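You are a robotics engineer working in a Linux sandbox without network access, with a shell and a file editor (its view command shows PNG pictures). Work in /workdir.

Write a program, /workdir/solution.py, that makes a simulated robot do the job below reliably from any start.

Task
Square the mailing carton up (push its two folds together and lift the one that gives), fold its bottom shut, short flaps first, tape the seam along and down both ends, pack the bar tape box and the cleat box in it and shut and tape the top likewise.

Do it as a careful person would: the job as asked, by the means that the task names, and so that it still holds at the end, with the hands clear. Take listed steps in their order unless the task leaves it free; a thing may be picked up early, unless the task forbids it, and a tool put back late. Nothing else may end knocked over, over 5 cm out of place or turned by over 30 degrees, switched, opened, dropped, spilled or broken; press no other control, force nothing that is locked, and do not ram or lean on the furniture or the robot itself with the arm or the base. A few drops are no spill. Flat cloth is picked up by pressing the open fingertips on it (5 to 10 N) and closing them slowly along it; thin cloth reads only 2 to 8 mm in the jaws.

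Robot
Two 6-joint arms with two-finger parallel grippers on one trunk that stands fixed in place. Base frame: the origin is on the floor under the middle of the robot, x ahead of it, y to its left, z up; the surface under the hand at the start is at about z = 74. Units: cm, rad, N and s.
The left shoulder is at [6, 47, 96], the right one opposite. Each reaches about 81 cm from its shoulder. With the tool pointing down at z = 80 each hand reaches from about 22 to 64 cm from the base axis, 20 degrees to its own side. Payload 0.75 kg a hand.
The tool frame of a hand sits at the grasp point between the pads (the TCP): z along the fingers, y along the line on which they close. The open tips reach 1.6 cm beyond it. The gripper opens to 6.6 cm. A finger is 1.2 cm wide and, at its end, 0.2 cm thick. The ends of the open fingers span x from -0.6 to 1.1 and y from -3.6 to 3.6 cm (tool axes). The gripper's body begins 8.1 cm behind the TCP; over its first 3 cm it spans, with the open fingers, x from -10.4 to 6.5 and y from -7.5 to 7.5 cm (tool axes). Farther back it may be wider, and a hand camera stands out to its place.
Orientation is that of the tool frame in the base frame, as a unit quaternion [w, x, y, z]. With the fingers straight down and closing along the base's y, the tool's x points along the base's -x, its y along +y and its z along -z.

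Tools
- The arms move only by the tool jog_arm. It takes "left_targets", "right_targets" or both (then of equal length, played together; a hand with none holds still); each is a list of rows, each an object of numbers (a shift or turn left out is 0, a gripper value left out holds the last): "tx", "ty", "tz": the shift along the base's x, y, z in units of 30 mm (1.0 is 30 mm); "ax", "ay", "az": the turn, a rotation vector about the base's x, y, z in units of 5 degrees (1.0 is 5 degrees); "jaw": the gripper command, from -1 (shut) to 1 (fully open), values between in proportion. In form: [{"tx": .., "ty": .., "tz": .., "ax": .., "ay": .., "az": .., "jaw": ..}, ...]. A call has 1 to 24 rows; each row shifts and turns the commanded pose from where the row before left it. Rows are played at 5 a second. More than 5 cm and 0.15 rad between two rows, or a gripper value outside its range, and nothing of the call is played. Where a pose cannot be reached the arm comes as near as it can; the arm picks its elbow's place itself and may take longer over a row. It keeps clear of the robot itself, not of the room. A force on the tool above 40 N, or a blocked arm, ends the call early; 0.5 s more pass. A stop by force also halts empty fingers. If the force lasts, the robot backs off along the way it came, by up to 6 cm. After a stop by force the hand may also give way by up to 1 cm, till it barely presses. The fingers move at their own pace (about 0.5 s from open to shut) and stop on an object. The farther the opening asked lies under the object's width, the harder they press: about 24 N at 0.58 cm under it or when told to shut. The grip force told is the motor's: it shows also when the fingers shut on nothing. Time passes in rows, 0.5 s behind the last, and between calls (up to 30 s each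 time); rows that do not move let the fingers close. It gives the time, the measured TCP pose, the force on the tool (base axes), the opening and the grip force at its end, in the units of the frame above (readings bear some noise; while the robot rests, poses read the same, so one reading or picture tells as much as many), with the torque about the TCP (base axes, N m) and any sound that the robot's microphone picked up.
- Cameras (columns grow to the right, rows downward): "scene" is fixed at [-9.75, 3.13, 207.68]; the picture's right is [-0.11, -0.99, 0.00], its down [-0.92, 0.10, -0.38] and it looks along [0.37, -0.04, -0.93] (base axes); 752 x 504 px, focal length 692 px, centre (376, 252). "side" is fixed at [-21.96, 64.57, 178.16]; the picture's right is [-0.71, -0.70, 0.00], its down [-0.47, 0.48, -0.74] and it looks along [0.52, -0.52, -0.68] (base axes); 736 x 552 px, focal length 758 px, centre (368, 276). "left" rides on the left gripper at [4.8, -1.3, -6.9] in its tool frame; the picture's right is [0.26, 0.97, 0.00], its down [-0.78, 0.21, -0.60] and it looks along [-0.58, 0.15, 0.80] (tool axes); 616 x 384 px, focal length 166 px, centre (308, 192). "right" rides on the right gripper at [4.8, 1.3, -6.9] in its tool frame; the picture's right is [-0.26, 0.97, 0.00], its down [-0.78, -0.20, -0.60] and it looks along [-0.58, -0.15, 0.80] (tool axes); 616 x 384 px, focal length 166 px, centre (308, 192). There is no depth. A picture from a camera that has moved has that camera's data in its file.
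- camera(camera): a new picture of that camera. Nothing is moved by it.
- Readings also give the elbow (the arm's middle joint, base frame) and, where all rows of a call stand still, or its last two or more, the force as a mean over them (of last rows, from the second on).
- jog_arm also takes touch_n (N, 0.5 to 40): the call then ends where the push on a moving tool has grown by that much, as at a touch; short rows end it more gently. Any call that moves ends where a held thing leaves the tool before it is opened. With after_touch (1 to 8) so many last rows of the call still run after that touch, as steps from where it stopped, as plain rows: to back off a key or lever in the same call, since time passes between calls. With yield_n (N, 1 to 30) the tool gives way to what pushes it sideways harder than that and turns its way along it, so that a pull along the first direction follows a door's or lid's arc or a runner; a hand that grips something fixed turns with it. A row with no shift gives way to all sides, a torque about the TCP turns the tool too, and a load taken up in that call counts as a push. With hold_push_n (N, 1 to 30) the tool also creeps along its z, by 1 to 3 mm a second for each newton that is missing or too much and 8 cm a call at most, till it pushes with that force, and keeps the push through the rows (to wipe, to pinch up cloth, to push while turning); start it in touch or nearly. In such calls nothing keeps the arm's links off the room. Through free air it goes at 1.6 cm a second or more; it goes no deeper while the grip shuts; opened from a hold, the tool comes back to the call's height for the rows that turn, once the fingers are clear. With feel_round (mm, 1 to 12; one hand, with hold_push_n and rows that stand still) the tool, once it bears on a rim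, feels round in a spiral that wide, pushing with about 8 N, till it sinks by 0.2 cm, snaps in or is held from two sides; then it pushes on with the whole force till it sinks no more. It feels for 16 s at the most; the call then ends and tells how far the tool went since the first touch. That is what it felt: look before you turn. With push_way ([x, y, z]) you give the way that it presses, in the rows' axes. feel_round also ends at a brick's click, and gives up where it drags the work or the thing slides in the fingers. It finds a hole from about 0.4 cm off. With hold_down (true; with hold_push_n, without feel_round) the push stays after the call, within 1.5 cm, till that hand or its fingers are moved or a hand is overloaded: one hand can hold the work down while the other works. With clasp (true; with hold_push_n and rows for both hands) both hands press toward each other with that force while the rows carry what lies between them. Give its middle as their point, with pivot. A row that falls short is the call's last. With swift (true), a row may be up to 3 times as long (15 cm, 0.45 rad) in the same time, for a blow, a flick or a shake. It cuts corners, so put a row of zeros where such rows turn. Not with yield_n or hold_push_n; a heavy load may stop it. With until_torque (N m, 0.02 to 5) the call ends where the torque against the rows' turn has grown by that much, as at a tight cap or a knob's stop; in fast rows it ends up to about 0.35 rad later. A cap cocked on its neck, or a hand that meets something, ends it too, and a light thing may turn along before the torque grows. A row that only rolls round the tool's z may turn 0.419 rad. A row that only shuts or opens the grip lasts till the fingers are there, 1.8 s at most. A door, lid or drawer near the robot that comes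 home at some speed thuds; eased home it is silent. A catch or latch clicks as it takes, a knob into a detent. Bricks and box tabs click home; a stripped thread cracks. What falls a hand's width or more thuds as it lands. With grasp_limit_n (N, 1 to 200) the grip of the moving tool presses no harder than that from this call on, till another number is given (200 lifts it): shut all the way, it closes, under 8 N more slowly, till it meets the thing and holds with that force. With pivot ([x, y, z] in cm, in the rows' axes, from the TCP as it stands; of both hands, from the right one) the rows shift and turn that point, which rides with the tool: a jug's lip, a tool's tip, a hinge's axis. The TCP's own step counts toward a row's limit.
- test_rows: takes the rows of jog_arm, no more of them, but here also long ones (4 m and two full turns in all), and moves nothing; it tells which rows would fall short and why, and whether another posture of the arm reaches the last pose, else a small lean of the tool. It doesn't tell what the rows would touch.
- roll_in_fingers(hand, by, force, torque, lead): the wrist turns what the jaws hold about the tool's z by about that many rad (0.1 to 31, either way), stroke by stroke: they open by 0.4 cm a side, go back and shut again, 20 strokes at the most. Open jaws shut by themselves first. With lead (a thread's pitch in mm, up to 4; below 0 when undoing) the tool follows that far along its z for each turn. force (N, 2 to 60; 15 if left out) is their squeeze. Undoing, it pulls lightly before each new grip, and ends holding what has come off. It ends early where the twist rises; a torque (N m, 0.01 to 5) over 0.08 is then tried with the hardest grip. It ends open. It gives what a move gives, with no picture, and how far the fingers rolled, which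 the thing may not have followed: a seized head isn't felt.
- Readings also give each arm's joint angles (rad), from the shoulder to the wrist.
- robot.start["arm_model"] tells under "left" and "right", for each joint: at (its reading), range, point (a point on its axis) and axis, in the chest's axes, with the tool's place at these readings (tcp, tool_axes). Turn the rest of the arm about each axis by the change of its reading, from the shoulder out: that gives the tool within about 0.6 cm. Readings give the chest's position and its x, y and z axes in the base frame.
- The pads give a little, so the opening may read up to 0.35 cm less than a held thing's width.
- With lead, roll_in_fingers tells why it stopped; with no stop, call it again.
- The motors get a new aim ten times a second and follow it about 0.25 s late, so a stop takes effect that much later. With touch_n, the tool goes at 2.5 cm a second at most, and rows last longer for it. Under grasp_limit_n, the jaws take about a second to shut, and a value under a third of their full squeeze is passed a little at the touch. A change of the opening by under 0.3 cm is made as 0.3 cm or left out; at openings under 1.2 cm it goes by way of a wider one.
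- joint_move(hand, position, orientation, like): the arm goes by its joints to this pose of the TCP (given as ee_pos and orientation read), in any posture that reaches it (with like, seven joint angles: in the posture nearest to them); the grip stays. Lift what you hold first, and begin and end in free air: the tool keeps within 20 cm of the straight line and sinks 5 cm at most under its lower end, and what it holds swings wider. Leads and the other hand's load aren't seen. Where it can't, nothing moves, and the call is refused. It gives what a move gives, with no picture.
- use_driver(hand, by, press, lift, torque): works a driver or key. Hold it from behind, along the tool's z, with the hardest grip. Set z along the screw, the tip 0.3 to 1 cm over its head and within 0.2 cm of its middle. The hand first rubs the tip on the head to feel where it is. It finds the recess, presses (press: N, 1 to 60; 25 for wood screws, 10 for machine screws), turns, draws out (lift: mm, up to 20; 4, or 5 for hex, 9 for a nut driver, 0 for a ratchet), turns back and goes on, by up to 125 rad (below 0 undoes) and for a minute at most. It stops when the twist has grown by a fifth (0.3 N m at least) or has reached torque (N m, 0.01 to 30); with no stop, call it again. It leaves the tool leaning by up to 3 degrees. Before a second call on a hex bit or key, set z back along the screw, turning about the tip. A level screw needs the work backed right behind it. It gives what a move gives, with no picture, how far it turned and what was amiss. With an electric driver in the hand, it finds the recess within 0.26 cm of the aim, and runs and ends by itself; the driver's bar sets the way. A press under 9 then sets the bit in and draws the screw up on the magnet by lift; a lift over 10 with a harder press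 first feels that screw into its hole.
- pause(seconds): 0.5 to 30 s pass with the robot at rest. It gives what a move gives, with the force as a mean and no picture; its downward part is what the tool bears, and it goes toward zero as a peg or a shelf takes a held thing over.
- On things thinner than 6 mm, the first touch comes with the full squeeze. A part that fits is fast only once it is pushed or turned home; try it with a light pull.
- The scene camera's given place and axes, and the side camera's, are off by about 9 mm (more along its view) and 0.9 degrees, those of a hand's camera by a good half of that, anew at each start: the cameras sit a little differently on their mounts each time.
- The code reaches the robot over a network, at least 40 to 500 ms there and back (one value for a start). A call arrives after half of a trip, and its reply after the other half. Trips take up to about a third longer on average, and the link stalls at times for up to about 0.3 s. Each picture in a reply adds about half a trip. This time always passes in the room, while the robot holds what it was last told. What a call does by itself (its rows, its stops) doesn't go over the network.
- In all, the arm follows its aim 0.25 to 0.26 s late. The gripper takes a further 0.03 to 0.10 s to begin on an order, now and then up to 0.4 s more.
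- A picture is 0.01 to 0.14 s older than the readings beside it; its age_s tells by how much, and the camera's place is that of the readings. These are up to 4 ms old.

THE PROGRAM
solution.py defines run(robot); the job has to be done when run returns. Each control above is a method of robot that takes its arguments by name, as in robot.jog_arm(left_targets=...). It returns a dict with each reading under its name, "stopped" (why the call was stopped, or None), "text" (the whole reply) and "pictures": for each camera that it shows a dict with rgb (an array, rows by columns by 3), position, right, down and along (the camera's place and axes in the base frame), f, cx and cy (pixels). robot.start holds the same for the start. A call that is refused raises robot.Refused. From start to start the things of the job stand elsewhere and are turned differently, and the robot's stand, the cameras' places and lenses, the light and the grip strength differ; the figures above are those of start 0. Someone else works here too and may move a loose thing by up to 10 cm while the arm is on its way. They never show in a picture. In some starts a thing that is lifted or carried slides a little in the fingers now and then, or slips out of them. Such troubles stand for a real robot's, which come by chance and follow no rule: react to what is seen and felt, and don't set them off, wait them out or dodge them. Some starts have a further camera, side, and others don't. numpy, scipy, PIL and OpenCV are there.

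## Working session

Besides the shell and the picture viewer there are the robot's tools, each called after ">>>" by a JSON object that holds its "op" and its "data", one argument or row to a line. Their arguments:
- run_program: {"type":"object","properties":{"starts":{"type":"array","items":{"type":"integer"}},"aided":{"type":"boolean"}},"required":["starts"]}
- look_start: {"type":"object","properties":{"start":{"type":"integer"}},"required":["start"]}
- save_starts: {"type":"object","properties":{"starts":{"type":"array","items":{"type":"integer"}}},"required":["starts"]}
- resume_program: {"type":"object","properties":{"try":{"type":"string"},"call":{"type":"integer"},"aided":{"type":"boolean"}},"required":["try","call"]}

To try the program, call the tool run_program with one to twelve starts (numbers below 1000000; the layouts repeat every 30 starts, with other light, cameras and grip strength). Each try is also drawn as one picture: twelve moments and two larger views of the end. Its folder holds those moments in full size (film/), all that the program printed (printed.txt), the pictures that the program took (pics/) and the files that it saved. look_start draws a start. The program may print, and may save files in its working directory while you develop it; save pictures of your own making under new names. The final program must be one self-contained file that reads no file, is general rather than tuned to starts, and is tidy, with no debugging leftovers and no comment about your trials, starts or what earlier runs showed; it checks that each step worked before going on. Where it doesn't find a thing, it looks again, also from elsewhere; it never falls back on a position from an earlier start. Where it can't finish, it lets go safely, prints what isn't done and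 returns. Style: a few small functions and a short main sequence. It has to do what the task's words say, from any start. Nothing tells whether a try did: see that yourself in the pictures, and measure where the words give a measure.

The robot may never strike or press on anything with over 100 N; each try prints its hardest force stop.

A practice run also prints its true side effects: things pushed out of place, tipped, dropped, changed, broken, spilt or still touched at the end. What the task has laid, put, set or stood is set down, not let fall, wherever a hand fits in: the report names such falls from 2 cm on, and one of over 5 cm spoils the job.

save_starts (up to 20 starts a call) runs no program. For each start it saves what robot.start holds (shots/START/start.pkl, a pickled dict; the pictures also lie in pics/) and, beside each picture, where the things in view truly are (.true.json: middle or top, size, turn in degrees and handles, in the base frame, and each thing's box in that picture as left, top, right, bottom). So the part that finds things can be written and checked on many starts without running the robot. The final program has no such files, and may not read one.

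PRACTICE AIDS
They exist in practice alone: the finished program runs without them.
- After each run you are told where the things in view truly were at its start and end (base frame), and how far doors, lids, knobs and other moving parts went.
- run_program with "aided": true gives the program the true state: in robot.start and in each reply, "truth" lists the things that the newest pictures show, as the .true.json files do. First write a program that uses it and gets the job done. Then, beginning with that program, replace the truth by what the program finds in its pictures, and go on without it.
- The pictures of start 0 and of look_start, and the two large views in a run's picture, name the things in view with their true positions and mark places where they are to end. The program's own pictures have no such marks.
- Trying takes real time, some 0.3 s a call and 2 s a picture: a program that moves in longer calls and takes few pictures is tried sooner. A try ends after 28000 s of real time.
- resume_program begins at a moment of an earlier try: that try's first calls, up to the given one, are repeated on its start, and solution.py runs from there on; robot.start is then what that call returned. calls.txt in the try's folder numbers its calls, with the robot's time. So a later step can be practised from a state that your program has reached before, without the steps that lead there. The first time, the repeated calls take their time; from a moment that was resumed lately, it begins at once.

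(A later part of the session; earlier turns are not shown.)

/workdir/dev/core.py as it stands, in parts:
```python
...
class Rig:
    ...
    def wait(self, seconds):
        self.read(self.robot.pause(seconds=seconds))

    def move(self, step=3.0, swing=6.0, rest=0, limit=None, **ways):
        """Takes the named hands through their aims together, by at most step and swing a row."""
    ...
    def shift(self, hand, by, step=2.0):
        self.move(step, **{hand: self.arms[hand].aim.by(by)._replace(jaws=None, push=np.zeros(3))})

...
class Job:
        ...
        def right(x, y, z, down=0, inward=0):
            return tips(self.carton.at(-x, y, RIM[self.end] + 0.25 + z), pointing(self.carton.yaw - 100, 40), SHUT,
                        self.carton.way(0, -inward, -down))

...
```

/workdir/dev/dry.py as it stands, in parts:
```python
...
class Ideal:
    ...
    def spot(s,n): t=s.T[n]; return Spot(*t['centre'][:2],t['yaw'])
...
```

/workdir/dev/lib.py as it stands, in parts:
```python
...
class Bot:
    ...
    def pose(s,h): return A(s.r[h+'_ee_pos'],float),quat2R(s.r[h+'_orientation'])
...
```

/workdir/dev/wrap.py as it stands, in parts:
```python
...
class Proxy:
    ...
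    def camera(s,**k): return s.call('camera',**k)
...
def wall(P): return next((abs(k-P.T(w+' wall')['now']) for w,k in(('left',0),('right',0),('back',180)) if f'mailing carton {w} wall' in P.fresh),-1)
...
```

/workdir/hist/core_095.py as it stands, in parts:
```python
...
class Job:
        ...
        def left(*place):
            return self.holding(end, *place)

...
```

```bash
cd /workdir && cat > /tmp/x1.py <<'E'
rig=job.rig
def show(t):
    P.tag='x'; P.camera(camera='scene'); r=P.last; c=P.T('mailing carton')
    print(t,np.round(rig.left.pose.p,2),r['left_force'],r['right_force'],c['centre'],c['tilt'],'wall %.1f'%wall(P),[P.T(n+' bottom flap')['now'] if 'mailing carton '+n+' bottom flap' in P.fresh else None for n in('front','left','right','back')])
show('0'); front=spot(P,'mailing carton'); a=rig.right.aim
for x,z in ((25,.1),(22.6,.1),(22.1,1.2),(21.85,2.2),(21.6,3.2),(21.35,4.2),(21.1,5.2),(20.5,6.2),(20,7.2),(19.4,8.2)):
    rig.move(0.7,right=a.by(front.way(x-26,0,z-1))); show(z)
rig.wait(2); show('w')
rig.move(1.0,right=[a.by(front.way(x-26,0,z-1)) for x,z in((21.5,3.5),(27,3))]); show('back')
rig.shift('left',front.way(0,0,1.8),0.8); rig.shift('left',front.way(0,-2.5,0.3),0.8); show('out')
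E
dev/prep from=113_start60:square call=107 to=square "x=exec(open('/tmp/x1.py').read(),{**globals(),**locals()})"
```

```text
resume 113_start60 call 61
```

>>> {"op": "resume_program", "data": {
  "try": "111_start60",
  "call": 107,
  "aided": true
}}

```text
start 60: the program ran to its end; ended at 257 s after 28 calls; force stops 0; side effects: none; picture: runs/116_start60/film.png
truly, at the start (base frame, cm): mailing carton middle [41.3, -16.9, 74.2], turned -82.0 degrees; bar tape box middle [52.0, 17.0, 76.5], turned -90.0 degrees; mailing carton inside top [36.9, -17.6, 81.3], turned -82.0 degrees; cleat box middle [36.8, 11.1, 75.5], turned -38.0 degrees; mailing carton back wall middle [43.4, -30.7, 75.1], turned to 178.0 degrees (shut 90.0, open 0.0); mailing carton back top flap middle [52.0, -29.5, 75.1], turned to 0.0 degrees (shut 90.0, open 0.0); mailing carton back bottom flap middle [34.9, -32.0, 75.1], turned to 0.0 degrees (shut 90.0, open 0.0); red tape gun middle [47.2, -49.8, 76.9], turned 15.0 degrees; mailing carton front top flap middle [49.9, -15.6, 74.2], turned to 0.0 degrees (shut 90.0, open 0.0); mailing carton left wall middle [40.9, -13.9, 74.8], turned to 2.0 degrees (shut 90.0, open 0.0); mailing carton left bottom flap middle [32.8, -15.1, 74.8], turned to 0.0 degrees (shut 90.0, open 0.0); mailing carton front bottom flap middle [32.8, -18.2, 74.2], turned to 0.0 degrees (shut 90.0, open 0.0); mailing carton left top flap middle [49.1, -12.7, 74.8], turned to 0.0 degrees (shut 90.0, open 0.0); derailleur leaflet middle [78.9, -38.0, 87.3], turned -90.0 degrees; carton leaflet middle [68.0, 18.4, 87.3], turned -89.0 degrees
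truly, at the end (base frame, cm): mailing carton middle [45.5, -3.0, 74.2], turned -93.0 degrees; bar tape box middle [52.2, 28.1, 76.5], turned -90.0 degrees; mailing carton inside top [41.1, -2.8, 81.4], turned -93.0 degrees; cleat box middle [35.7, 27.8, 75.5], turned -90.0 degrees; mailing carton left bottom flap middle [37.5, 0.6, 76.1], turned to 1.1 degrees (shut 90.0, open 0.0); mailing carton front bottom flap middle [36.9, -2.5, 74.2], turned to -0.2 degrees (shut 90.0, open 0.0); mailing carton right bottom flap middle [36.3, -19.4, 75.9], turned to 1.4 degrees (shut 90.0, open 0.0); mailing carton left wall middle [45.7, 0.2, 76.1], turned to 13.0 degrees (shut 90.0, open 0.0); mailing carton back bottom flap middle [36.1, -16.2, 77.8], turned to -1.3 degrees (shut 90.0, open 0.0); mailing carton right wall middle [44.5, -19.9, 75.8], turned to 13.0 degrees (shut 90.0, open 0.0); mailing carton back wall middle [44.7, -16.7, 77.7], turned to 167.0 degrees (shut 90.0, open 0.0); mailing carton left top flap middle [53.9, -0.3, 76.1], turned to 0.0 degrees (shut 90.0, open 0.0); mailing carton right top flap middle [52.8, -20.3, 75.8], turned to -0.0 degrees (shut 90.0, open 0.0); mailing carton front top flap middle [54.1, -3.5, 74.2], turned to 0.8 degrees (shut 90.0, open 0.0); mailing carton back top flap middle [53.4, -17.1, 77.7], turned to 0.0 degrees (shut 90.0, open 0.0); red tape gun middle [47.2, -49.8, 76.9], turned 15.0 degrees
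truly, parts that move: mailing carton back wall turns from 90 (shut) to 0 (open) degrees: 178 at the start, 147.3 to 178 on the way, 167 at the end; mailing carton back top flap turns from 90 (shut) to 0 (open) degrees: 0 at the start, 0 to 0 on the way, 0 at the end; mailing carton back bottom flap turns from 90 (shut) to 0 (open) degrees: 0 at the start, -3.2 to 0 on the way, -1.3 at the end; mailing carton front top flap turns from 90 (shut) to 0 (open) degrees: 0 at the start, 0 to 0.8 on the way, 0.8 at the end; mailing carton left wall turns from 90 (shut) to 0 (open) degrees: 2 at the start, 2 to 32.7 on the way, 13 at the end; mailing carton left bottom flap turns from 90 (shut) to 0 (open) degrees: 0 at the start, 0 to 4.3 on the way, 1.1 at the end; mailing carton front bottom flap turns from 90 (shut) to 0 (open) degrees: 0 at the start, -2.1 to 0 on the way, -0.2 at the end; mailing carton left top flap turns from 90 (shut) to 0 (open) degrees: 0 at the start, 0 to 0 on the way, 0 at the end
```

```bash
cd /workdir && cat runs/116*/log.txt | cut -c1-200
```

```text
0 [34.75  0.62 77.86] [-4.4, 8.0, 10.8] [0.3, 0.1, -3.5] [45.4, -3.1, 74.2] 0 wall 2.0 [-0.0, 0.1, -0.0, 0.0]
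0.1 [34.76  0.61 77.86] [-3.3, 7.3, 9.9] [-3.5, -2.6, 4.7] [45.4, -3.1, 74.2] 0 wall 2.0 [-0.0, 0.1, -0.0, 0.0]
0.1 [34.78  0.6  77.86] [-4.2, 6.7, 10.1] [-3.9, -5.7, 6.0] [45.4, -3.1, 74.2] 0 wall 2.6 [-0.0, 0.1, 0.4, 0.0]
1.2 [34.79  0.59 77.86] [-4.1, 6.8, 9.9] [3.8, -1.9, -8.4] [45.4, -3.1, 74.2] 0 wall 7.3 [-0.0, 0.1, 0.7, -0.0]
2.2 [34.81  0.58 77.85] [-3.1, 6.6, 10.2] [3.7, -1.6, -9.1] [45.4, -3.1, 74.2] 0 wall 11.5 [-0.1, 0.1, 1.1, -0.2]
3.2 [34.83  0.57 77.85] [-4.2, 6.3, 10.4] [5.5, -2.1, -8.7] [45.5, -3.1, 74.2] 0 wall 14.8 [-0.9, 0.1, 1.6, -0.6]
4.2 [34.84  0.57 77.85] [-3.9, 5.7, 9.8] [6.2, -1.3, -7.9] [45.5, -3.1, 74.3] 0 wall 19.6 [-1.3, 0.1, 2.0, -0.7]
5.2 [34.82  0.55 77.86] [-3.9, 6.1, 10.9] [3.7, 0.2, -9.0] [45.4, -3.2, 74.3] 1 wall 22.4 [-2.1, 0.1, 2.1, -0.7]
6.2 [34.85  0.55 77.87] [-3.5, 4.5, 9.7] [-0.2, -4.5, -7.6] [45.5, -3.2, 74.3] 1 wall 27.1 [-2.1, 0.1, 2.5, -0.8]
7.2 [34.86  0.55 77.88] [-2.8, 5.8, 10.6] [-1.1, -2.4, -8.1] [45.5, -3.1, 74.3] 1 wall 31.4 [-2.1, 0.3, 3.4, -1.4]
8.2 [34.9   0.54 77.97] [-4.1, 6.2, 12.0] [1.0, -3.8, -9.3] [45.5, -3.1, 74.4] 1 wall 32.6 [-2.1, 4.3, 5.4, -3.1]
w [34.92  0.54 78.  ] [-4.4, 6.1, 10.7] [0.8, -3.6, -8.7] [45.6, -3.1, 74.4] 1 wall 32.7 [-2.1, 4.3, 5.5, -3.2]
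back [34.95  0.54 77.87] [-2.6, 3.4, 8.5] [1.7, 1.7, 2.6] [45.6, -3.1, 74.2] 0 wall 13.3 [-0.3, 1.2, 1.4, -1.3]
out [32.59  1.26 78.44] [2.9, -8.2, -6.0] [2.0, 1.8, 1.8] [45.5, -3.0, 74.2] 0 wall 13.0 [-0.2, 1.1, 1.4, -1.3]
end 135 real 30
```

```bash
cd /workdir && wc -l src/*.py && cat src/c_job.py
```

```text
  332 src/a_base.py
  386 src/b_eye.py
  615 src/c_job.py
 1333 total


# ---------------------------------------------------------------- the job

def both(aims):
    """Ways for the two hands from a function of the hand's side, +1 or -1."""
    return {hand: aims(side) for hand, side in SIDES.items()}


def gun_raised(gun, angle):
    """The right hand's aim on the gun's handle, raised by the angle while the nose stays on the table."""
    point = gun.at(*HANDLE[:2], GUN_MIDDLE + 1.1) + gun.way(20 * (1 - cos(angle)), 0, 20 * sin(angle))
    return Aim(point, pointing(gun.yaw + 180, -0.45 * angle))


def lookout(hand, point, distance=27):
    """An aim from which the hand's camera looks down on the point."""
    R = pointing(np.degrees(np.arctan2(point[1] - 47 * SIDES[hand], point[0] - 6)), 25)
    return Aim(point - R @ vec(2, 0, distance), R, OPEN)


class Job:
    """The steps of the job. Each begins with a look, so that it can be tried again after a mishap."""
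    CALIBRATION_POSES = {"left": [(37, 7, 96, -70, 55, 40), (46, 4, 93, -100, 60, -10), (37, -13, 94, -70, 45, 30),
                                  (44, 7, 93, -80, 50, -120), (24, -5, 104, -30, 35, 0)],
                         "right": [(30, -6, 92, -40, 55, -30), (32, -28, 96, 20, 35, 30), (35, -29, 97, 50, 45, -20),
                                   (46, -25, 97, 110, 10, -60), (40, -54, 96, 80, 50, 80)]}

    def __init__(self, robot):
        self.rig = Rig(robot)
        self.eye = Eye(robot, self.rig.arms)
        self.carton = Spot(44, -10, -90)
        self.end = self.flaps = None        # of the standing carton: the end that is up, and its flaps' state
        self.things = dict.fromkeys(SHAPES)
        self.gun_home = self.gun_grasp = self.parking = None
        self.held = None                    # the hand that carries something, and how to put that down

    def recover(self):
        """Puts down what a hand still holds and takes both hands out of the way."""
        rig, held, self.held = self.rig, self.held, None
        with suppress(Trouble):
            rig.wait(1)
            if held and rig.arms[held[0]].opening > 1:
                held[1]()
        rig.right.load = 0.0
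        for hand, arm in rig.arms.items():
            with suppress(Trouble):
                rig.grip(hand, max(3.3, min(OPEN, arm.opening + 2)))
                rig.shift(hand, 2 * Z - 3 * arm.aim.R[:, 2])
        for hand in SIDES:
            with suppress(Trouble):
                rig.stand_back([hand])

    # ---- looking

    def see(self, finder, *details):
        """What the finder makes of the carton in the scene picture, or else in a hand's."""
        found = finder("scene", self.carton, *details)
        for hand in ("right", "left"):
            if not found and self.rig.arms[hand].aim.p[2] > 100:
                self.rig.fly(**{hand: lookout(hand, self.carton.at(z=12 if self.end else 3), 30)})
                found = finder(hand, self.carton, *details)
                self.rig.stand_back([hand])
        require(found, "the carton is not to be seen as it should be")
        return found

    def locate(self):
        self.carton = self.see(self.eye.standing, self.end, self.flaps)

    def approach(self, **ways):
        """Flies to the carton and makes sure that nobody has moved it meanwhile."""
        self.rig.fly(**ways)
        require(self.eye.unmoved(), "the carton has been moved")

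    def seek(self, name):
        """Finds a box or the gun anywhere on the table, in the end with the hand that is to take it."""
        hand = "right" if name == GUN else "left"
        guess = self.eye.thing("scene", name, Spot(44, -15, 0), 55)
        for place in [guess] * bool(guess) + [Spot(44, y, 0) for y in {"left": (25, 5), "right": (-54, -35)}[hand]]:
            with suppress(Trouble):
                self.rig.fly(**{hand: lookout(hand, place.at())})
                self.things[name] = self.eye.thing(hand, name, place, 20)
            if self.things[name]:
                return
        raise Trouble(f"the {name} is not to be seen")

    def reach_for(self, name, hand, grasp):
        """Comes down over a thing, looking again and again, and gives the aim to grasp it."""
        for _ in range(4):
            if not self.things[name]:
                self.rig.stand_back([hand])
                self.seek(name)
            for height, reach in ((11, 12), (5, 3)):
                believed = self.things[name]
                aim = grasp(believed)
                self.rig.fly(**{hand: aim.by(height * (Z - aim.R[:, 2]) / 2)._replace(jaws=OPEN)})
                seen = self.things[name] = self.eye.thing(hand, name, believed, reach)
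                if not (seen and seen.near(believed, 2, 12)):
                    self.rig.shift(hand, (13 - height) * Z)
                    break
            else:
                return grasp(seen)
        raise Trouble(f"the {name} does not stay in its place")

    # ---- getting ready

    def survey(self):
        """Finds the carton, learns from it how far cameras and joints are off, and finds the rest."""
        rig, eye, views = self.rig, self.eye, []
        aside = both(lambda side: Aim(vec(12, 20 * side, 104), pointing(-78 * side, 0), OPEN))
        rig.fly(**aside)
        self.carton = self.see(eye.flat, 30)
        for hand, poses in self.CALIBRATION_POSES.items():
            for pose in poses:
                rig.fly(**{hand: Aim(vec(*pose[:3]), pointing(*pose[3:]))})
                views.append((hand, eye.look(hand)))
            rig.fly(**{hand: [lookout(hand, vec(40, 20 * SIDES[hand], TABLE + 3)), aside[hand]]})
        require(eye.unmoved(), "the carton has been moved")
        eye.calibrate(views + [("scene", eye.look())], self.carton)
        rig.set_offsets({hand: eye.errors[hand][6:] for hand in SIDES})
        eye.find_front()
        self.parking = {"cleat box": Spot(35.5, 28, -90), "bar tape box": Spot(min(52, eye.front + 31), 28, -90)}
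        self.seek(GUN)
        self.gun_home = self.things[GUN]
        for name in BOXES:
            self.things[name] = eye.thing("scene", name, Spot(44, -15, 0), 55)
        rig.stand_back()

    def take_box(self, name, least_tilt=0, ahead=0.0):
        """Lifts a box with the left hand; gives the hand's aim for it as a function of where it is to be."""
        rig = self.rig

        def lengthwise(box):
            return box._replace(yaw=wrap(box.yaw + 45, 180) - 45)

        def grasp(box):
            """The most upright grasp across the box that the arm reaches with ease."""
            aims = [tips(lengthwise(box).at(ahead, 0, BOXES[name][2] - 1.4), pointing(lengthwise(box).yaw, tilt))
                    for tilt in range(least_tilt, 55, 5)]
            return next((aim for aim in aims if rig.left.stretch(aim) < 57), aims[-1])

        def holding(spot, z, roll=0):
            axes = turn(Z, spot.yaw) @ turn(X, roll)
            return Aim(spot.at(z=z) + axes @ offset, axes @ turn(Z, -box.yaw) @ hand.R)

        def park():
            rig.fly(left=[rig.left.aim.by((102 - rig.left.aim.p[2]) * Z), holding(self.parking[name], 7)])
            self.set_down(name, holding)

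        rig.move(1.5, left=self.reach_for(name, "left", grasp))
        require(2.5 < rig.grip("left", SHUT, limit=12) < 5.9, f"the {name} is not in the hand")
        box, hand = lengthwise(self.things[name]), rig.left.pose
        self.held, self.things[name] = ("left", park), None
        offset = (turn(Z, -box.yaw) @ (hand.p - box.at())) * (1, 0, 1)
        rig.shift("left", 8 * Z - 3 * hand.R[:, 2] * (1, 1, 0))
        return holding

    def set_down(self, name, holding):
        rig, place = self.rig, self.parking[name]
        rig.move(1.5, left=holding(place, 2))
        rig.move(0.5, left=holding(place, -0.3))
        rig.grip("left", OPEN)
        self.held = None
        rig.shift("left", 9 * Z)
        self.things[name] = self.eye.thing("left", name, place, 10)

    def clear_table(self):
        """Takes the boxes out of the way of the work."""
        for name, place in self.parking.items():
            if not (self.things[name] and self.things[name].near(place, 3)):
                holding = self.take_box(name)
                self.rig.fly(left=holding(place, 7))
                self.set_down(name, holding)
        self.rig.stand_back(["left"])

    # ---- squaring the carton up

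    def slide_flat(self, goal):
        """Shifts the flat carton under the right hand's fingertips."""
        R = pointing(45, 0)
        start, end = (tips(Spot(spot.x, spot.y, self.carton.yaw).at(2.5, 0, 1.0), R, OPEN)
                      for spot in (self.carton, goal))
        self.approach(right=start.by(5 * Z))
        drag = 1.5 * (end.p - start.p) / np.linalg.norm(end.p - start.p) - 7 * Z
        self.rig.move(1.2, right=[start, start._replace(push=-7 * Z), end._replace(push=drag), end.by(4 * Z)])
        self.carton = goal._replace(yaw=self.carton.yaw)
        self.rig.stand_back(["right"])

    def turn_flat(self, goal):
        """Turns the flat carton under a fingertip of each hand."""
        angle = np.clip(goal.yaw - self.carton.yaw, -42, 42)

        def aim(side, share, lift=0.0, push=0):
            heading = 90 + angle * (share - 0.5)
            middle = self.carton.towards(goal, share).at(z=1.0 + lift)
            R = turn(Z, angle * (share - 0.5)) @ pointing(-90 * side, 5)
            return tips(middle + 10 * side * vec(cos(heading), sin(heading), 0), R, SHUT, -push * Z)

        self.approach(**both(lambda side: aim(side, 0, 5)))
        self.rig.move(1.0, **both(lambda side: [aim(side, 0)] + [aim(side, s, push=6) for s in (0, 0.33, 0.67, 1)]
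                                  + [aim(side, 1, 4)]))
        self.carton = goal._replace(yaw=self.carton.yaw + angle)
        self.rig.stand_back()

    def lay_flat_straight(self):
        turning_place, place = Spot(39, -4, -90), Spot(max(44.5, self.eye.front + 15.5), -9, -90)
        for _ in range(10):
            self.carton = self.see(self.eye.flat)
            askew, turnable = abs(self.carton.yaw + 90), self.carton.near(turning_place, 3)
            if self.carton.near(place, 1.5, 7):
                return
            if turnable and askew > 3:
                self.turn_flat(turning_place)
            else:
                self.slide_flat(place if askew < 6.5 else turning_place)
        raise Trouble("the flat carton does not come to its place")

    def loosen(self, front):
        """Holds the lower layer down by its longer flap and lifts the right fold off its dead point."""
        rig = self.rig
        pin_axes, wedge_axes = pointing(front.yaw + 90, 48, 90), pointing(front.yaw + 180, 55, 90)

        def pin(y, z):
            return tips(front.at(-3.5, y, z), pin_axes, OPEN, y=-3.5 * np.sign(pin_axes[2, 1]))

        def wedge(x, z):
            return tips(front.at(x, -10.8, z), wedge_axes, OPEN, y=-3.5 * np.sign(wedge_axes[2, 1]))

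        self.approach(left=[pin(-12, 14), pin(-13.6, 3.5)], right=[wedge(26, 14), wedge(26, 3.5)])
        rig.move(1.0, left=pin(-13.6, 1.8), right=wedge(26, 1.8))
        table = rig.touch("left", -Z, 3.5)[2]
        wedge_height = (rig.touch("right", -Z, 3.5) - wedge(26, 0).p)[2]
        rig.fly(0.8, left=pin(-13.6, 2), right=wedge(26, wedge_height + 1))
        for y in (-13.4, -13.2, -13, -12.7, -12.4, -12, -11.6, -11.2):
            aim = pin(y, 0)
            aim.p[2] = rig.left.aim.p[2] + 0.7 * (table + 0.65 - rig.left.pose.p[2])
            rig.move(0.4, left=aim)
        lightly = rig.left.aim
        rig.shift("left", front.way(0, 0.3, -1.2), 0.4)
        require(0.12 < rig.left.pose.p[2] - table < 0.7, "the finger is not on the lower flap")
        rig.move(0.7, right=[wedge(x, z + wedge_height) for x, z in ((25, 0.1), (22.6, 0.1), (22.1, 1.2), (21.1, 5.2), (19.4, 8.2))])
        rig.wait(2)
        rig.move(1.0, right=[wedge(21.5, 3.5), wedge(27, 3)])
        rig.move(0.8, left=[lightly.by(0.3 * Z), lightly.by(front.way(0, -2.5, 0.6))])
        rig.fly(left=[rig.left.aim.by(3 * Z), pin(-13, 14)], right=wedge(28, 10))

    def push_folds(self, front, start):
        """Pushes the folds together and lifts the right one, on past square, as the corners spring back."""
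        rig, found, front = self.rig, front, front._replace(y=min(front.y - 1, -7))

        def stop(angle, push=4):
            """The left fingers at the foot of the left wall; they duck as it leans over them."""
            z, tilt = np.interp(angle, (80, 104), (0, 2.3)), np.interp(angle, (55, 104), (42, 67))
            return tips(front.at(z * cos(angle) / sin(angle) - LENGTH / 2 - 0.3, 0, z),
                        pointing(front.yaw, tilt), OPEN, front.way(push), x=0.6)

        def fold(angle, push=4, out=0.0):
            """The right fingers with their sides on the right fold, leaning as the right wall does."""
            tilt = np.interp(angle, (55, 70, 100, 130), (12, 8, -17, -8))
            drop = np.interp(angle, (30, 60, 100, 135), (2.5, 2.2, 2.5, 3.0))
            x = LENGTH / 2 + 0.2 + out + WIDTH * cos(angle) - drop * np.tan(np.radians(min(tilt, 90 - angle)))
            return tips(front.at(x, 0, max(1.5, WIDTH * sin(angle) - drop)),
                        pointing(front.yaw + 180, tilt), OPEN, front.way(-push), x=-0.6)

        behind = stop(start, 0).by(vec(0, found.y - front.y + 2, 0))
        self.approach(left=[behind.by(6 * Z), behind.by(2.5 * Z)], right=fold(start, 0, 3).by(9 * Z))
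        table = (rig.touch("left", -Z, 4) - behind.p) * Z
        rig.fly(0.8, left=behind.by(table + 0.8 * Z))
        rig.move(0.7, left=[behind.by(table + 0.1 * Z), stop(start, 1).by(table + 0.1 * Z)])
        rig.move(1.0, right=[fold(start, 0, 3), fold(start, 0)])
        angles = np.linspace(start, 133, 12)
        rig.move(0.7, left=[stop(angle).by(table - 0.2 * Z) for angle in angles], right=[fold(angle) for angle in angles])
        rig.wait(3)
        rig.move(1.0, left=[stop(110, 0).by(table + front.way(-out, 0, up)) for out, up in ((2, 0), (5, 1), (6, 4))],
                 right=[fold(105, 0, 1).by(Z), fold(90, 0, 3).by(4 * Z), fold(90, 0, 5).by(8 * Z)])

    def square_up(self):
        """Seen from above, a loosened carton is much like a flat one, so the push follows in any case."""
        for _ in range(4):
            self.carton, angle = self.see(self.eye.lying)
            if angle > 82:
                return
            if angle < 20:
                self.carton = self.carton.moved(WIDTH / 2)
                self.lay_flat_straight()
                self.loosen(self.carton.moved(-WIDTH / 2))
                self.rig.stand_back()
                self.carton, angle = self.see(self.eye.lying)
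            self.push_folds(self.carton, max(angle, 13))
            self.rig.stand_back()
        raise Trouble("the carton does not get square")

    def stand_up(self):
        """Takes the lying carton by a bottom flap and stands it on its top flaps."""
        rig, lying = self.rig, self.see(self.eye.lying)[0]
< truncated lines 301-311 >
...e, (40, 90), (0.6, 2)))
            path.append(Aim(centre + tip @ (point - middle), tip @ R))
        rig.move(2.0, right=path)
        rig.shift("right", -2 * Z, 0.7)
        rig.grip("right", 3.3)
        rig.shift("right", 4.5 * Z - 3 * Y)
        rig.stand_back(["right"])
        self.carton, self.end, self.flaps = goal._replace(yaw=goal.yaw + 180), "bottom", "open"
        self.locate()

    # ---- shutting an end

    def swing(self, goal):
        """Carries the carton to a place by one of its upright long flaps."""
        rig = self.rig

        def aim(spot, lift):
            return Aim(spot.at(-4, WIDTH / 2, RIM[self.end] + 5.5 + lift), pointing(spot.yaw, 10, 180))

        for _ in range(4):
            self.locate()
            if self.carton.near(goal, 2.5, 7):
                return
            self.approach(right=aim(self.carton, 5)._replace(jaws=4.5))
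            rig.move(1.5, right=aim(self.carton, 0))
            require(rig.grip("right", SHUT) > 0.1, "the flap is not in the hand")
            start, self.carton = self.carton, goal
            rig.move(1.5, right=[aim(start.towards(goal, share), 1.5) for share in np.linspace(0, 1, 7)])
            rig.move(0.7, right=aim(goal, 0))
            rig.grip("right", 3.3)
            rig.shift("right", 5 * Z)
            rig.stand_back(["right"])
        raise Trouble("the carton does not come to its place")

    def fold_short_flaps(self):
        """Folds both short flaps in at once and pinches them far past level, so that they stay level."""
        rig = self.rig

        def way(*points, jaws=OPEN):
            def aims(side):
                R = turn(self.carton.way(0, 1), 8 * side) @ pointing(self.carton.yaw - 90, 15)
                return [tips(self.carton.at(side * (LENGTH / 2 - inward), -2.5, RIM[self.end] + z), R, jaws)
                        for inward, z in points]
            return both(aims)

        self.swing(Spot(40, -6 if self.end == "bottom" else -1.5, 90))
        self.approach(**way((-6, 10)))
        rig.move(1.0, **way((-6, 4.8), (-1.5, 4.6), (0.8, 3), (1, 0), (1, -3.4)))
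        self.flaps = "long"
        with suppress(Slipped):
            rig.move(rest=3, limit=200, **way((0.5, -3.4), jaws=1.7))
        rig.wait(3)
        rig.move(rest=2, **way((1, -3.4)))
        rig.move(2.0, **way((1, 3), (0, 10)))
        rig.stand_back()
        self.locate()
        require(self.eye.covered(self.carton, self.end), "a short flap is not shut")

    def holding(self, x, y, z, down=0, inward=0):
        """The left hand's aim with its nearer fingertip over the carton."""
        R = pointing(-64, 52)
        return tips(self.carton.at(-x, -y, RIM[self.end] + 0.25 + z), R, OPEN, self.carton.way(0, inward, -down),
                    y=-3.3 * np.sign(R[0, 1]))

    def fold_long_flaps(self):
        """Folds both long flaps in at once and leaves a left fingertip on each."""
        rig, left = self.rig, self.holding

        def right(x, y, z, down=0, inward=0):
            return tips(self.carton.at(-x, y, RIM[self.end] + 0.25 + z), pointing(self.carton.yaw - 100, 40), SHUT,
                        self.carton.way(0, -inward, -down))

        if self.flaps == "long":
            self.swing(Spot(max(38.5, self.eye.front + 7.5), -17.5, 176))
        else:
            self.flaps = "bent"
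            self.locate()
        arc = [(WIDTH / 2 - 5 * sin(a) - 0.3 * cos(a), 5 * cos(a) - 0.3 * sin(a), 3.5 * sin(a), 3 * cos(a))
               for a in (20, 40, 58)]
        self.approach(left=[left(0, 15, 12), left(0, 10, 5)], right=[right(0, 11, 12), right(0, 10, 5)])
        self.flaps = "shut"
        rig.move(1.0, left=[left(0, *place) for place in arc], right=[right(0, *place) for place in arc])
        rig.move(1.0, right=[right(0, 3, 0.8, 4), right(0, 3.2, 0, 9)])
        rig.move(1.0, left=[left(-2.5, 1, 2.2, 2), left(-3.5, -2.2, 2, 2), left(-3.5, -2.2, 0, 20)])
        rig.move(right=[right(0, 3.4, 2), right(0, 5, 8)])
        require(rig.left.pose.p[2] - rig.left.aim.p[2] < 1.3, "the long flaps do not go down")
        rig.stand_back(["right"])
        self.locate()

    # ---- the tape gun

    def grasp_gun(self):
        rig, left_at = self.rig, self.things[GUN]
        rig.move(1.2, right=self.reach_for(GUN, "right", lambda gun: gun_raised(gun, 0)))
        require(1.7 < rig.grip("right", SHUT, limit=11) < 2.8, "the gun is not in the hand")
        if left_at and not left_at.near(self.things[GUN], 2.5):     # its user has given it a new place
            self.gun_home = self.things[GUN]
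        return self.things[GUN]

    def take_gun(self):
        """Lifts the gun by its handle, so that it hangs nose down with the handle's end against the hand."""
        rig, gun = self.rig, self.grasp_gun()
        rig.right.load, self.things[GUN] = GUN_WEIGHT, None
        self.held, self.gun_grasp = ("right", self.return_gun), gun_in_hand(*GUN_GRASP)
        raised = gun_raised(gun, 45).by(2 * Z)
        seated = raised._replace(R=pointing(gun.yaw + 180, -30))
        rig.move(1.5, 4, rest=2, right=[gun_raised(gun, angle) for angle in (15, 30, 45)] + [raised, seated])
        rig.grip("right", SHUT)
        rig.shift("right", 8 * Z)

    def return_gun(self):
        """Sets the gun's nose on the table and lets the gun swing down to lie as it did."""
        rig, home = self.rig, self.gun_home
        rig.shift("right", max(0, TABLE + RIM[self.end] + 22 - rig.right.aim.p[2]) * Z)
        rig.fly(2, 4.5, right=gun_raised(home, 45).by(6 * Z))
        rig.move(1.5, 4, right=gun_raised(home, 35))
        rig.right.load, self.held = 0.0, None
        with suppress(Slipped):
            rig.move(1.5, 4, rest=2, limit=11, right=[gun_raised(home, 18), gun_raised(home, 0).by(-0.3 * Z)])
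        self.let_go_of_gun()

    def let_go_of_gun(self):
        self.rig.grip("right", OPEN)
        self.rig.shift("right", 11 * Z)
        self.things[GUN] = self.eye.thing("right", GUN, self.gun_home, 12)

    def straighten_gun(self):
        for _ in range(3):
            if self.things[GUN] and self.things[GUN].near(self.gun_home, 3, 15):
                return self.rig.stand_back(["right"])
            gun = self.grasp_gun()
            gun = gun._replace(yaw=self.gun_home.yaw + wrap(gun.yaw - self.gun_home.yaw))
            self.rig.move(1.2, 4, right=[gun_raised(gun.towards(self.gun_home, share), 4) for share in (0, 0.5, 1)]
                          + [gun_raised(self.gun_home, 0)])
            self.let_go_of_gun()
        raise Trouble("the gun is not back in its place")

    def rolling(self, x, z, pitch, down=0):
        """The right hand's aim with the roller x beyond the carton's middle and z above its lid."""
        along, across = self.carton.way(-1), self.carton.way(0, -1)
        gun = turn(along, 3) @ np.column_stack([cos(pitch) * Z + sin(pitch) * along,
                                                sin(pitch) * Z - cos(pitch) * along, -across])
        axes, origin = self.gun_grasp
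        R = gun @ axes.T
        return Aim(self.carton.at(-x, 0, RIM[self.end] + 0.25 + z) - R @ (origin + axes @ ROLLER), R, push=-down * Z)

    def roll(self, *points):
        """Takes the roller through the points, and steers against what has taken it off its way."""
        arm, (axes, origin) = self.rig.right, self.gun_grasp
        self.rig.move(1.0, 3.0, rest=2, right=[self.rolling(*point) for point in points])
        lag = arm.pose.p - arm.aim.p + (arm.pose.R - arm.aim.R) @ (origin + axes @ ROLLER)
        for way in [self.carton.way(0, 1)] + [Z] * (not arm.aim.push.any()):
            arm.bias[:3] -= 0.7 * (lag @ way) * way

    def sight_roller(self):
        self.gun_grasp = self.eye.held_gun()
        self.carton = self.eye.under_gun(self.carton, self.end, self.gun_grasp)

    def press_on_wall(self, x, z, pitch):
        """Moves the roller in from x till it presses with about 5 N; tells the x aimed at."""
        arm, inward = self.rig.right, -np.sign(x)
        self.roll((x - 1.6 * inward, z, pitch))
        self.roll((x, z, pitch))
        free, lever = arm.torque, (arm.pose.p[2] - TABLE - RIM[self.end] - z) / 100
        for x in x + inward * np.arange(1.6, 10, 0.6):
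            self.roll((x, z, pitch))
            lag = (arm.pose.p - arm.aim.p) @ self.carton.way(inward)
            if abs((arm.torque - free) @ self.carton.way(0, 1)) > 5.2 * lever or lag > 1.5:
                return x
        raise Trouble("the roller does not meet the end wall")

    def roll_lid(self, *stops):
        """Rolls along the seam, and keeps the pressure by following the lid's height as it is felt."""
        arm, z = self.rig.right, 1.2
        for x in stops:
            self.roll((x, z, 163, 12))
            z += np.clip(arm.pose.p[2] - arm.aim.p[2], -1, 1)

    def lay_strip(self):
        """Tapes up the far end, along the seam and down the near end, where the blade cuts the strip off."""
        rig = self.rig
        rig.fly(2, 4.5, right=[self.rolling(13, 5, 163).by(-18 * Y), self.rolling(14.5, 3, 163)])
        self.sight_roller()
        self.roll((14.7, 0, 168))
        x = self.press_on_wall(13.1, -4.6, 175)
        self.roll((x, -3, 175))
        self.roll((x, -1, 175))
        self.roll((12, 2.4, 168), (8.5, 2.4, 165))
        self.roll_lid(8, 5)
        rig.move(1.5, left=[self.holding(-3.5, -2.2, 2), self.holding(-1, 5, 2), self.holding(-1, 5, 0, 20)])
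        self.sight_roller()
        self.roll_lid(2, -2, -6, -14)
        self.roll((-14.5, 0, 145), (-15.3, -1.5, 120))
        self.sight_roller()
        x = self.press_on_wall(-13.3, -1.8, 120)
        self.roll((x, -3.4, 120))
        self.roll((-10, -5.5, 140), (-12, -5.5, 155), (-18, -3, 155), (-18, 5, 160))

    def tape_on_top(self):
        self.locate()
        return self.eye.taped("scene", self.carton, [((x - 1, x + 1), [RIM[self.end] + 0.2]) for x in range(-8, 9, 4)])

    def check_tape(self):
        require(self.tape_on_top(), "the seam is not taped all along")
        rig, rim, carton = self.rig, RIM[self.end], self.carton
        for side, aim in ((1, Aim(carton.at(12, -2, rim + 6), pointing(10, 40, 15))),
                          (-1, Aim(carton.at(-15, 0, rim + 5), pointing(90, 45, -135)))):
            rig.fly(right=[aim.by(5 * Z), aim])
            taped = self.eye.taped("right", carton, [([side * OUTSIDE[0]], (rim - 2.6, rim - 1.4))])
            rig.shift("right", 5 * Z)
            require(taped, "the tape does not go down an end")
        rig.stand_back(["right"])

    def shut_and_tape(self):
        self.fold_long_flaps()
        self.take_gun()
        self.lay_strip()
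        self.return_gun()
        self.rig.stand_back()
        self.check_tape()

    # ---- turning over and packing

    def roll_over(self):
        """Clasps the carton between the hands' fingertips and rolls it over."""
        rig, start = self.rig, Spot(self.carton.x, max(self.carton.y, -15), wrap(self.carton.yaw, 180))
        aside = start.y - self.carton.y
        goal, middle = Spot(40, -8, 0), (RIM["bottom"] + 0.25) / 2

        def way(*points):
            def aim(side, share, lift, gap, push=0):
                spot = start.towards(goal, share)
                R = turn(Z, spot.yaw) @ turn(X, 3 * side) @ turn(Y, 270 - 180 * share) @ pointing(-90 * side, 90)
                point = spot.at(0, side * (WIDTH / 2 + 0.2 + gap), middle + lift)
                return tips(point, R, 2.0, spot.way(0, -side * push))
            return both(lambda side: [aim(side, *point) for point in points])

        self.approach(left=way((0, 14, 8), (0, 3, 3))["left"], right=way((0, 14, 8 + aside), (0, 3, 3 + aside))["right"])
        rig.move(0.8, **way((0, 0.4, 1.5), (0, 0.4, 0), (0, 0.4, 0, 7)))
        rig.move(1.5, **way(*[(share, 6, 0, 7) for share in np.linspace(0, 1, 13)]))
        rig.move(0.8, **way((1, 0.2, 0, 7), (1, 0.2, 0), (1, 1, 3)))
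        rig.move(**way((1, 14, 8)))
        rig.stand_back()
        self.carton = goal._replace(yaw=180)

    def turn_over(self):
        if self.tape_on_top():
            self.roll_over()
            require(not self.tape_on_top(), "the carton has not turned over")
        self.end, self.flaps = "top", "open"

    def holds(self, name):
        self.rig.fly(left=Aim(self.carton.at(z=23) + vec(-2, 2, 0), pointing(-55, 22), OPEN))
        packed = self.eye.packed(name, self.carton)
        self.rig.stand_back(["left"])
        return packed

    def pack_box(self, name, entry, aside, roll):
        """Takes a box in lengthwise, turns it across and sets it down; the hand leans to get near an end."""
        self.swing(Spot(40, 0, 90))
        if not self.things[name] and self.holds(name):
            return
        rig, (length, width, _) = self.rig, BOXES[name]
        lengthwise = self.carton._replace(yaw=self.carton.yaw - 180)
        across = lengthwise._replace(yaw=lengthwise.yaw + 90).moved((WIDTH - length) / 2 - 1)
        inside, place, floor = across.moved(0, entry), across.moved(0, aside), 2 * BOARD + width / 2 * abs(sin(roll))
        holding = self.take_box(name, 25, 3.3)
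        self.approach(left=[rig.left.aim.by(12 * Z), holding(lengthwise, 19.5)])
        rig.move(1.5, left=[holding(lengthwise.towards(across, share), 15) for share in (0, 0.25, 0.5, 0.75, 1)]
                 + [holding(inside, 6), holding(inside, floor + 1.7, roll / 2), holding(place, floor + 1.7, roll)])
        rig.move(0.5, left=holding(place, floor - 0.2, roll))
        rig.grip("left", OPEN)
        self.held = None
        rig.move(1.5, left=[holding(place, 4.5, roll), holding(across, 8), holding(across, 19.5)])
        require(self.holds(name), f"the {name} is not in the carton")


def steps(job):
    return [("find the things", job.survey),
            ("move the boxes aside", job.clear_table),
            ("square the carton up", job.square_up),
            ("stand it on end", job.stand_up),
            ("fold the bottom's short flaps", job.fold_short_flaps),
            ("shut and tape the bottom", job.shut_and_tape),
            ("lay the gun straight", job.straighten_gun),
            ("turn the carton over", job.turn_over),
            ("pack the cleat box", lambda: job.pack_box("cleat box", -2, -4.9, -18)),
            ("pack the bar tape box", lambda: job.pack_box("bar tape box", 1.5, 0.5, 0)),
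            ("fold the top's short flaps", job.fold_short_flaps),
            ("shut and tape the top", job.shut_and_tape),
            ("put the gun back straight", job.straighten_gun)]


def attempt(job, name, step, tries=4):
    for _ in range(tries):
        try:
            step()
            return True
        except Trouble as trouble:
            print(f"{name}: {trouble}")
            job.recover()
    return False


def run(robot):
    job = Job(robot)
    todo = steps(job)
    while todo and attempt(job, *todo[0]):
        todo.pop(0)
    print("Not done: " + "; ".join(name for name, _ in todo) if todo else "Done.")
```

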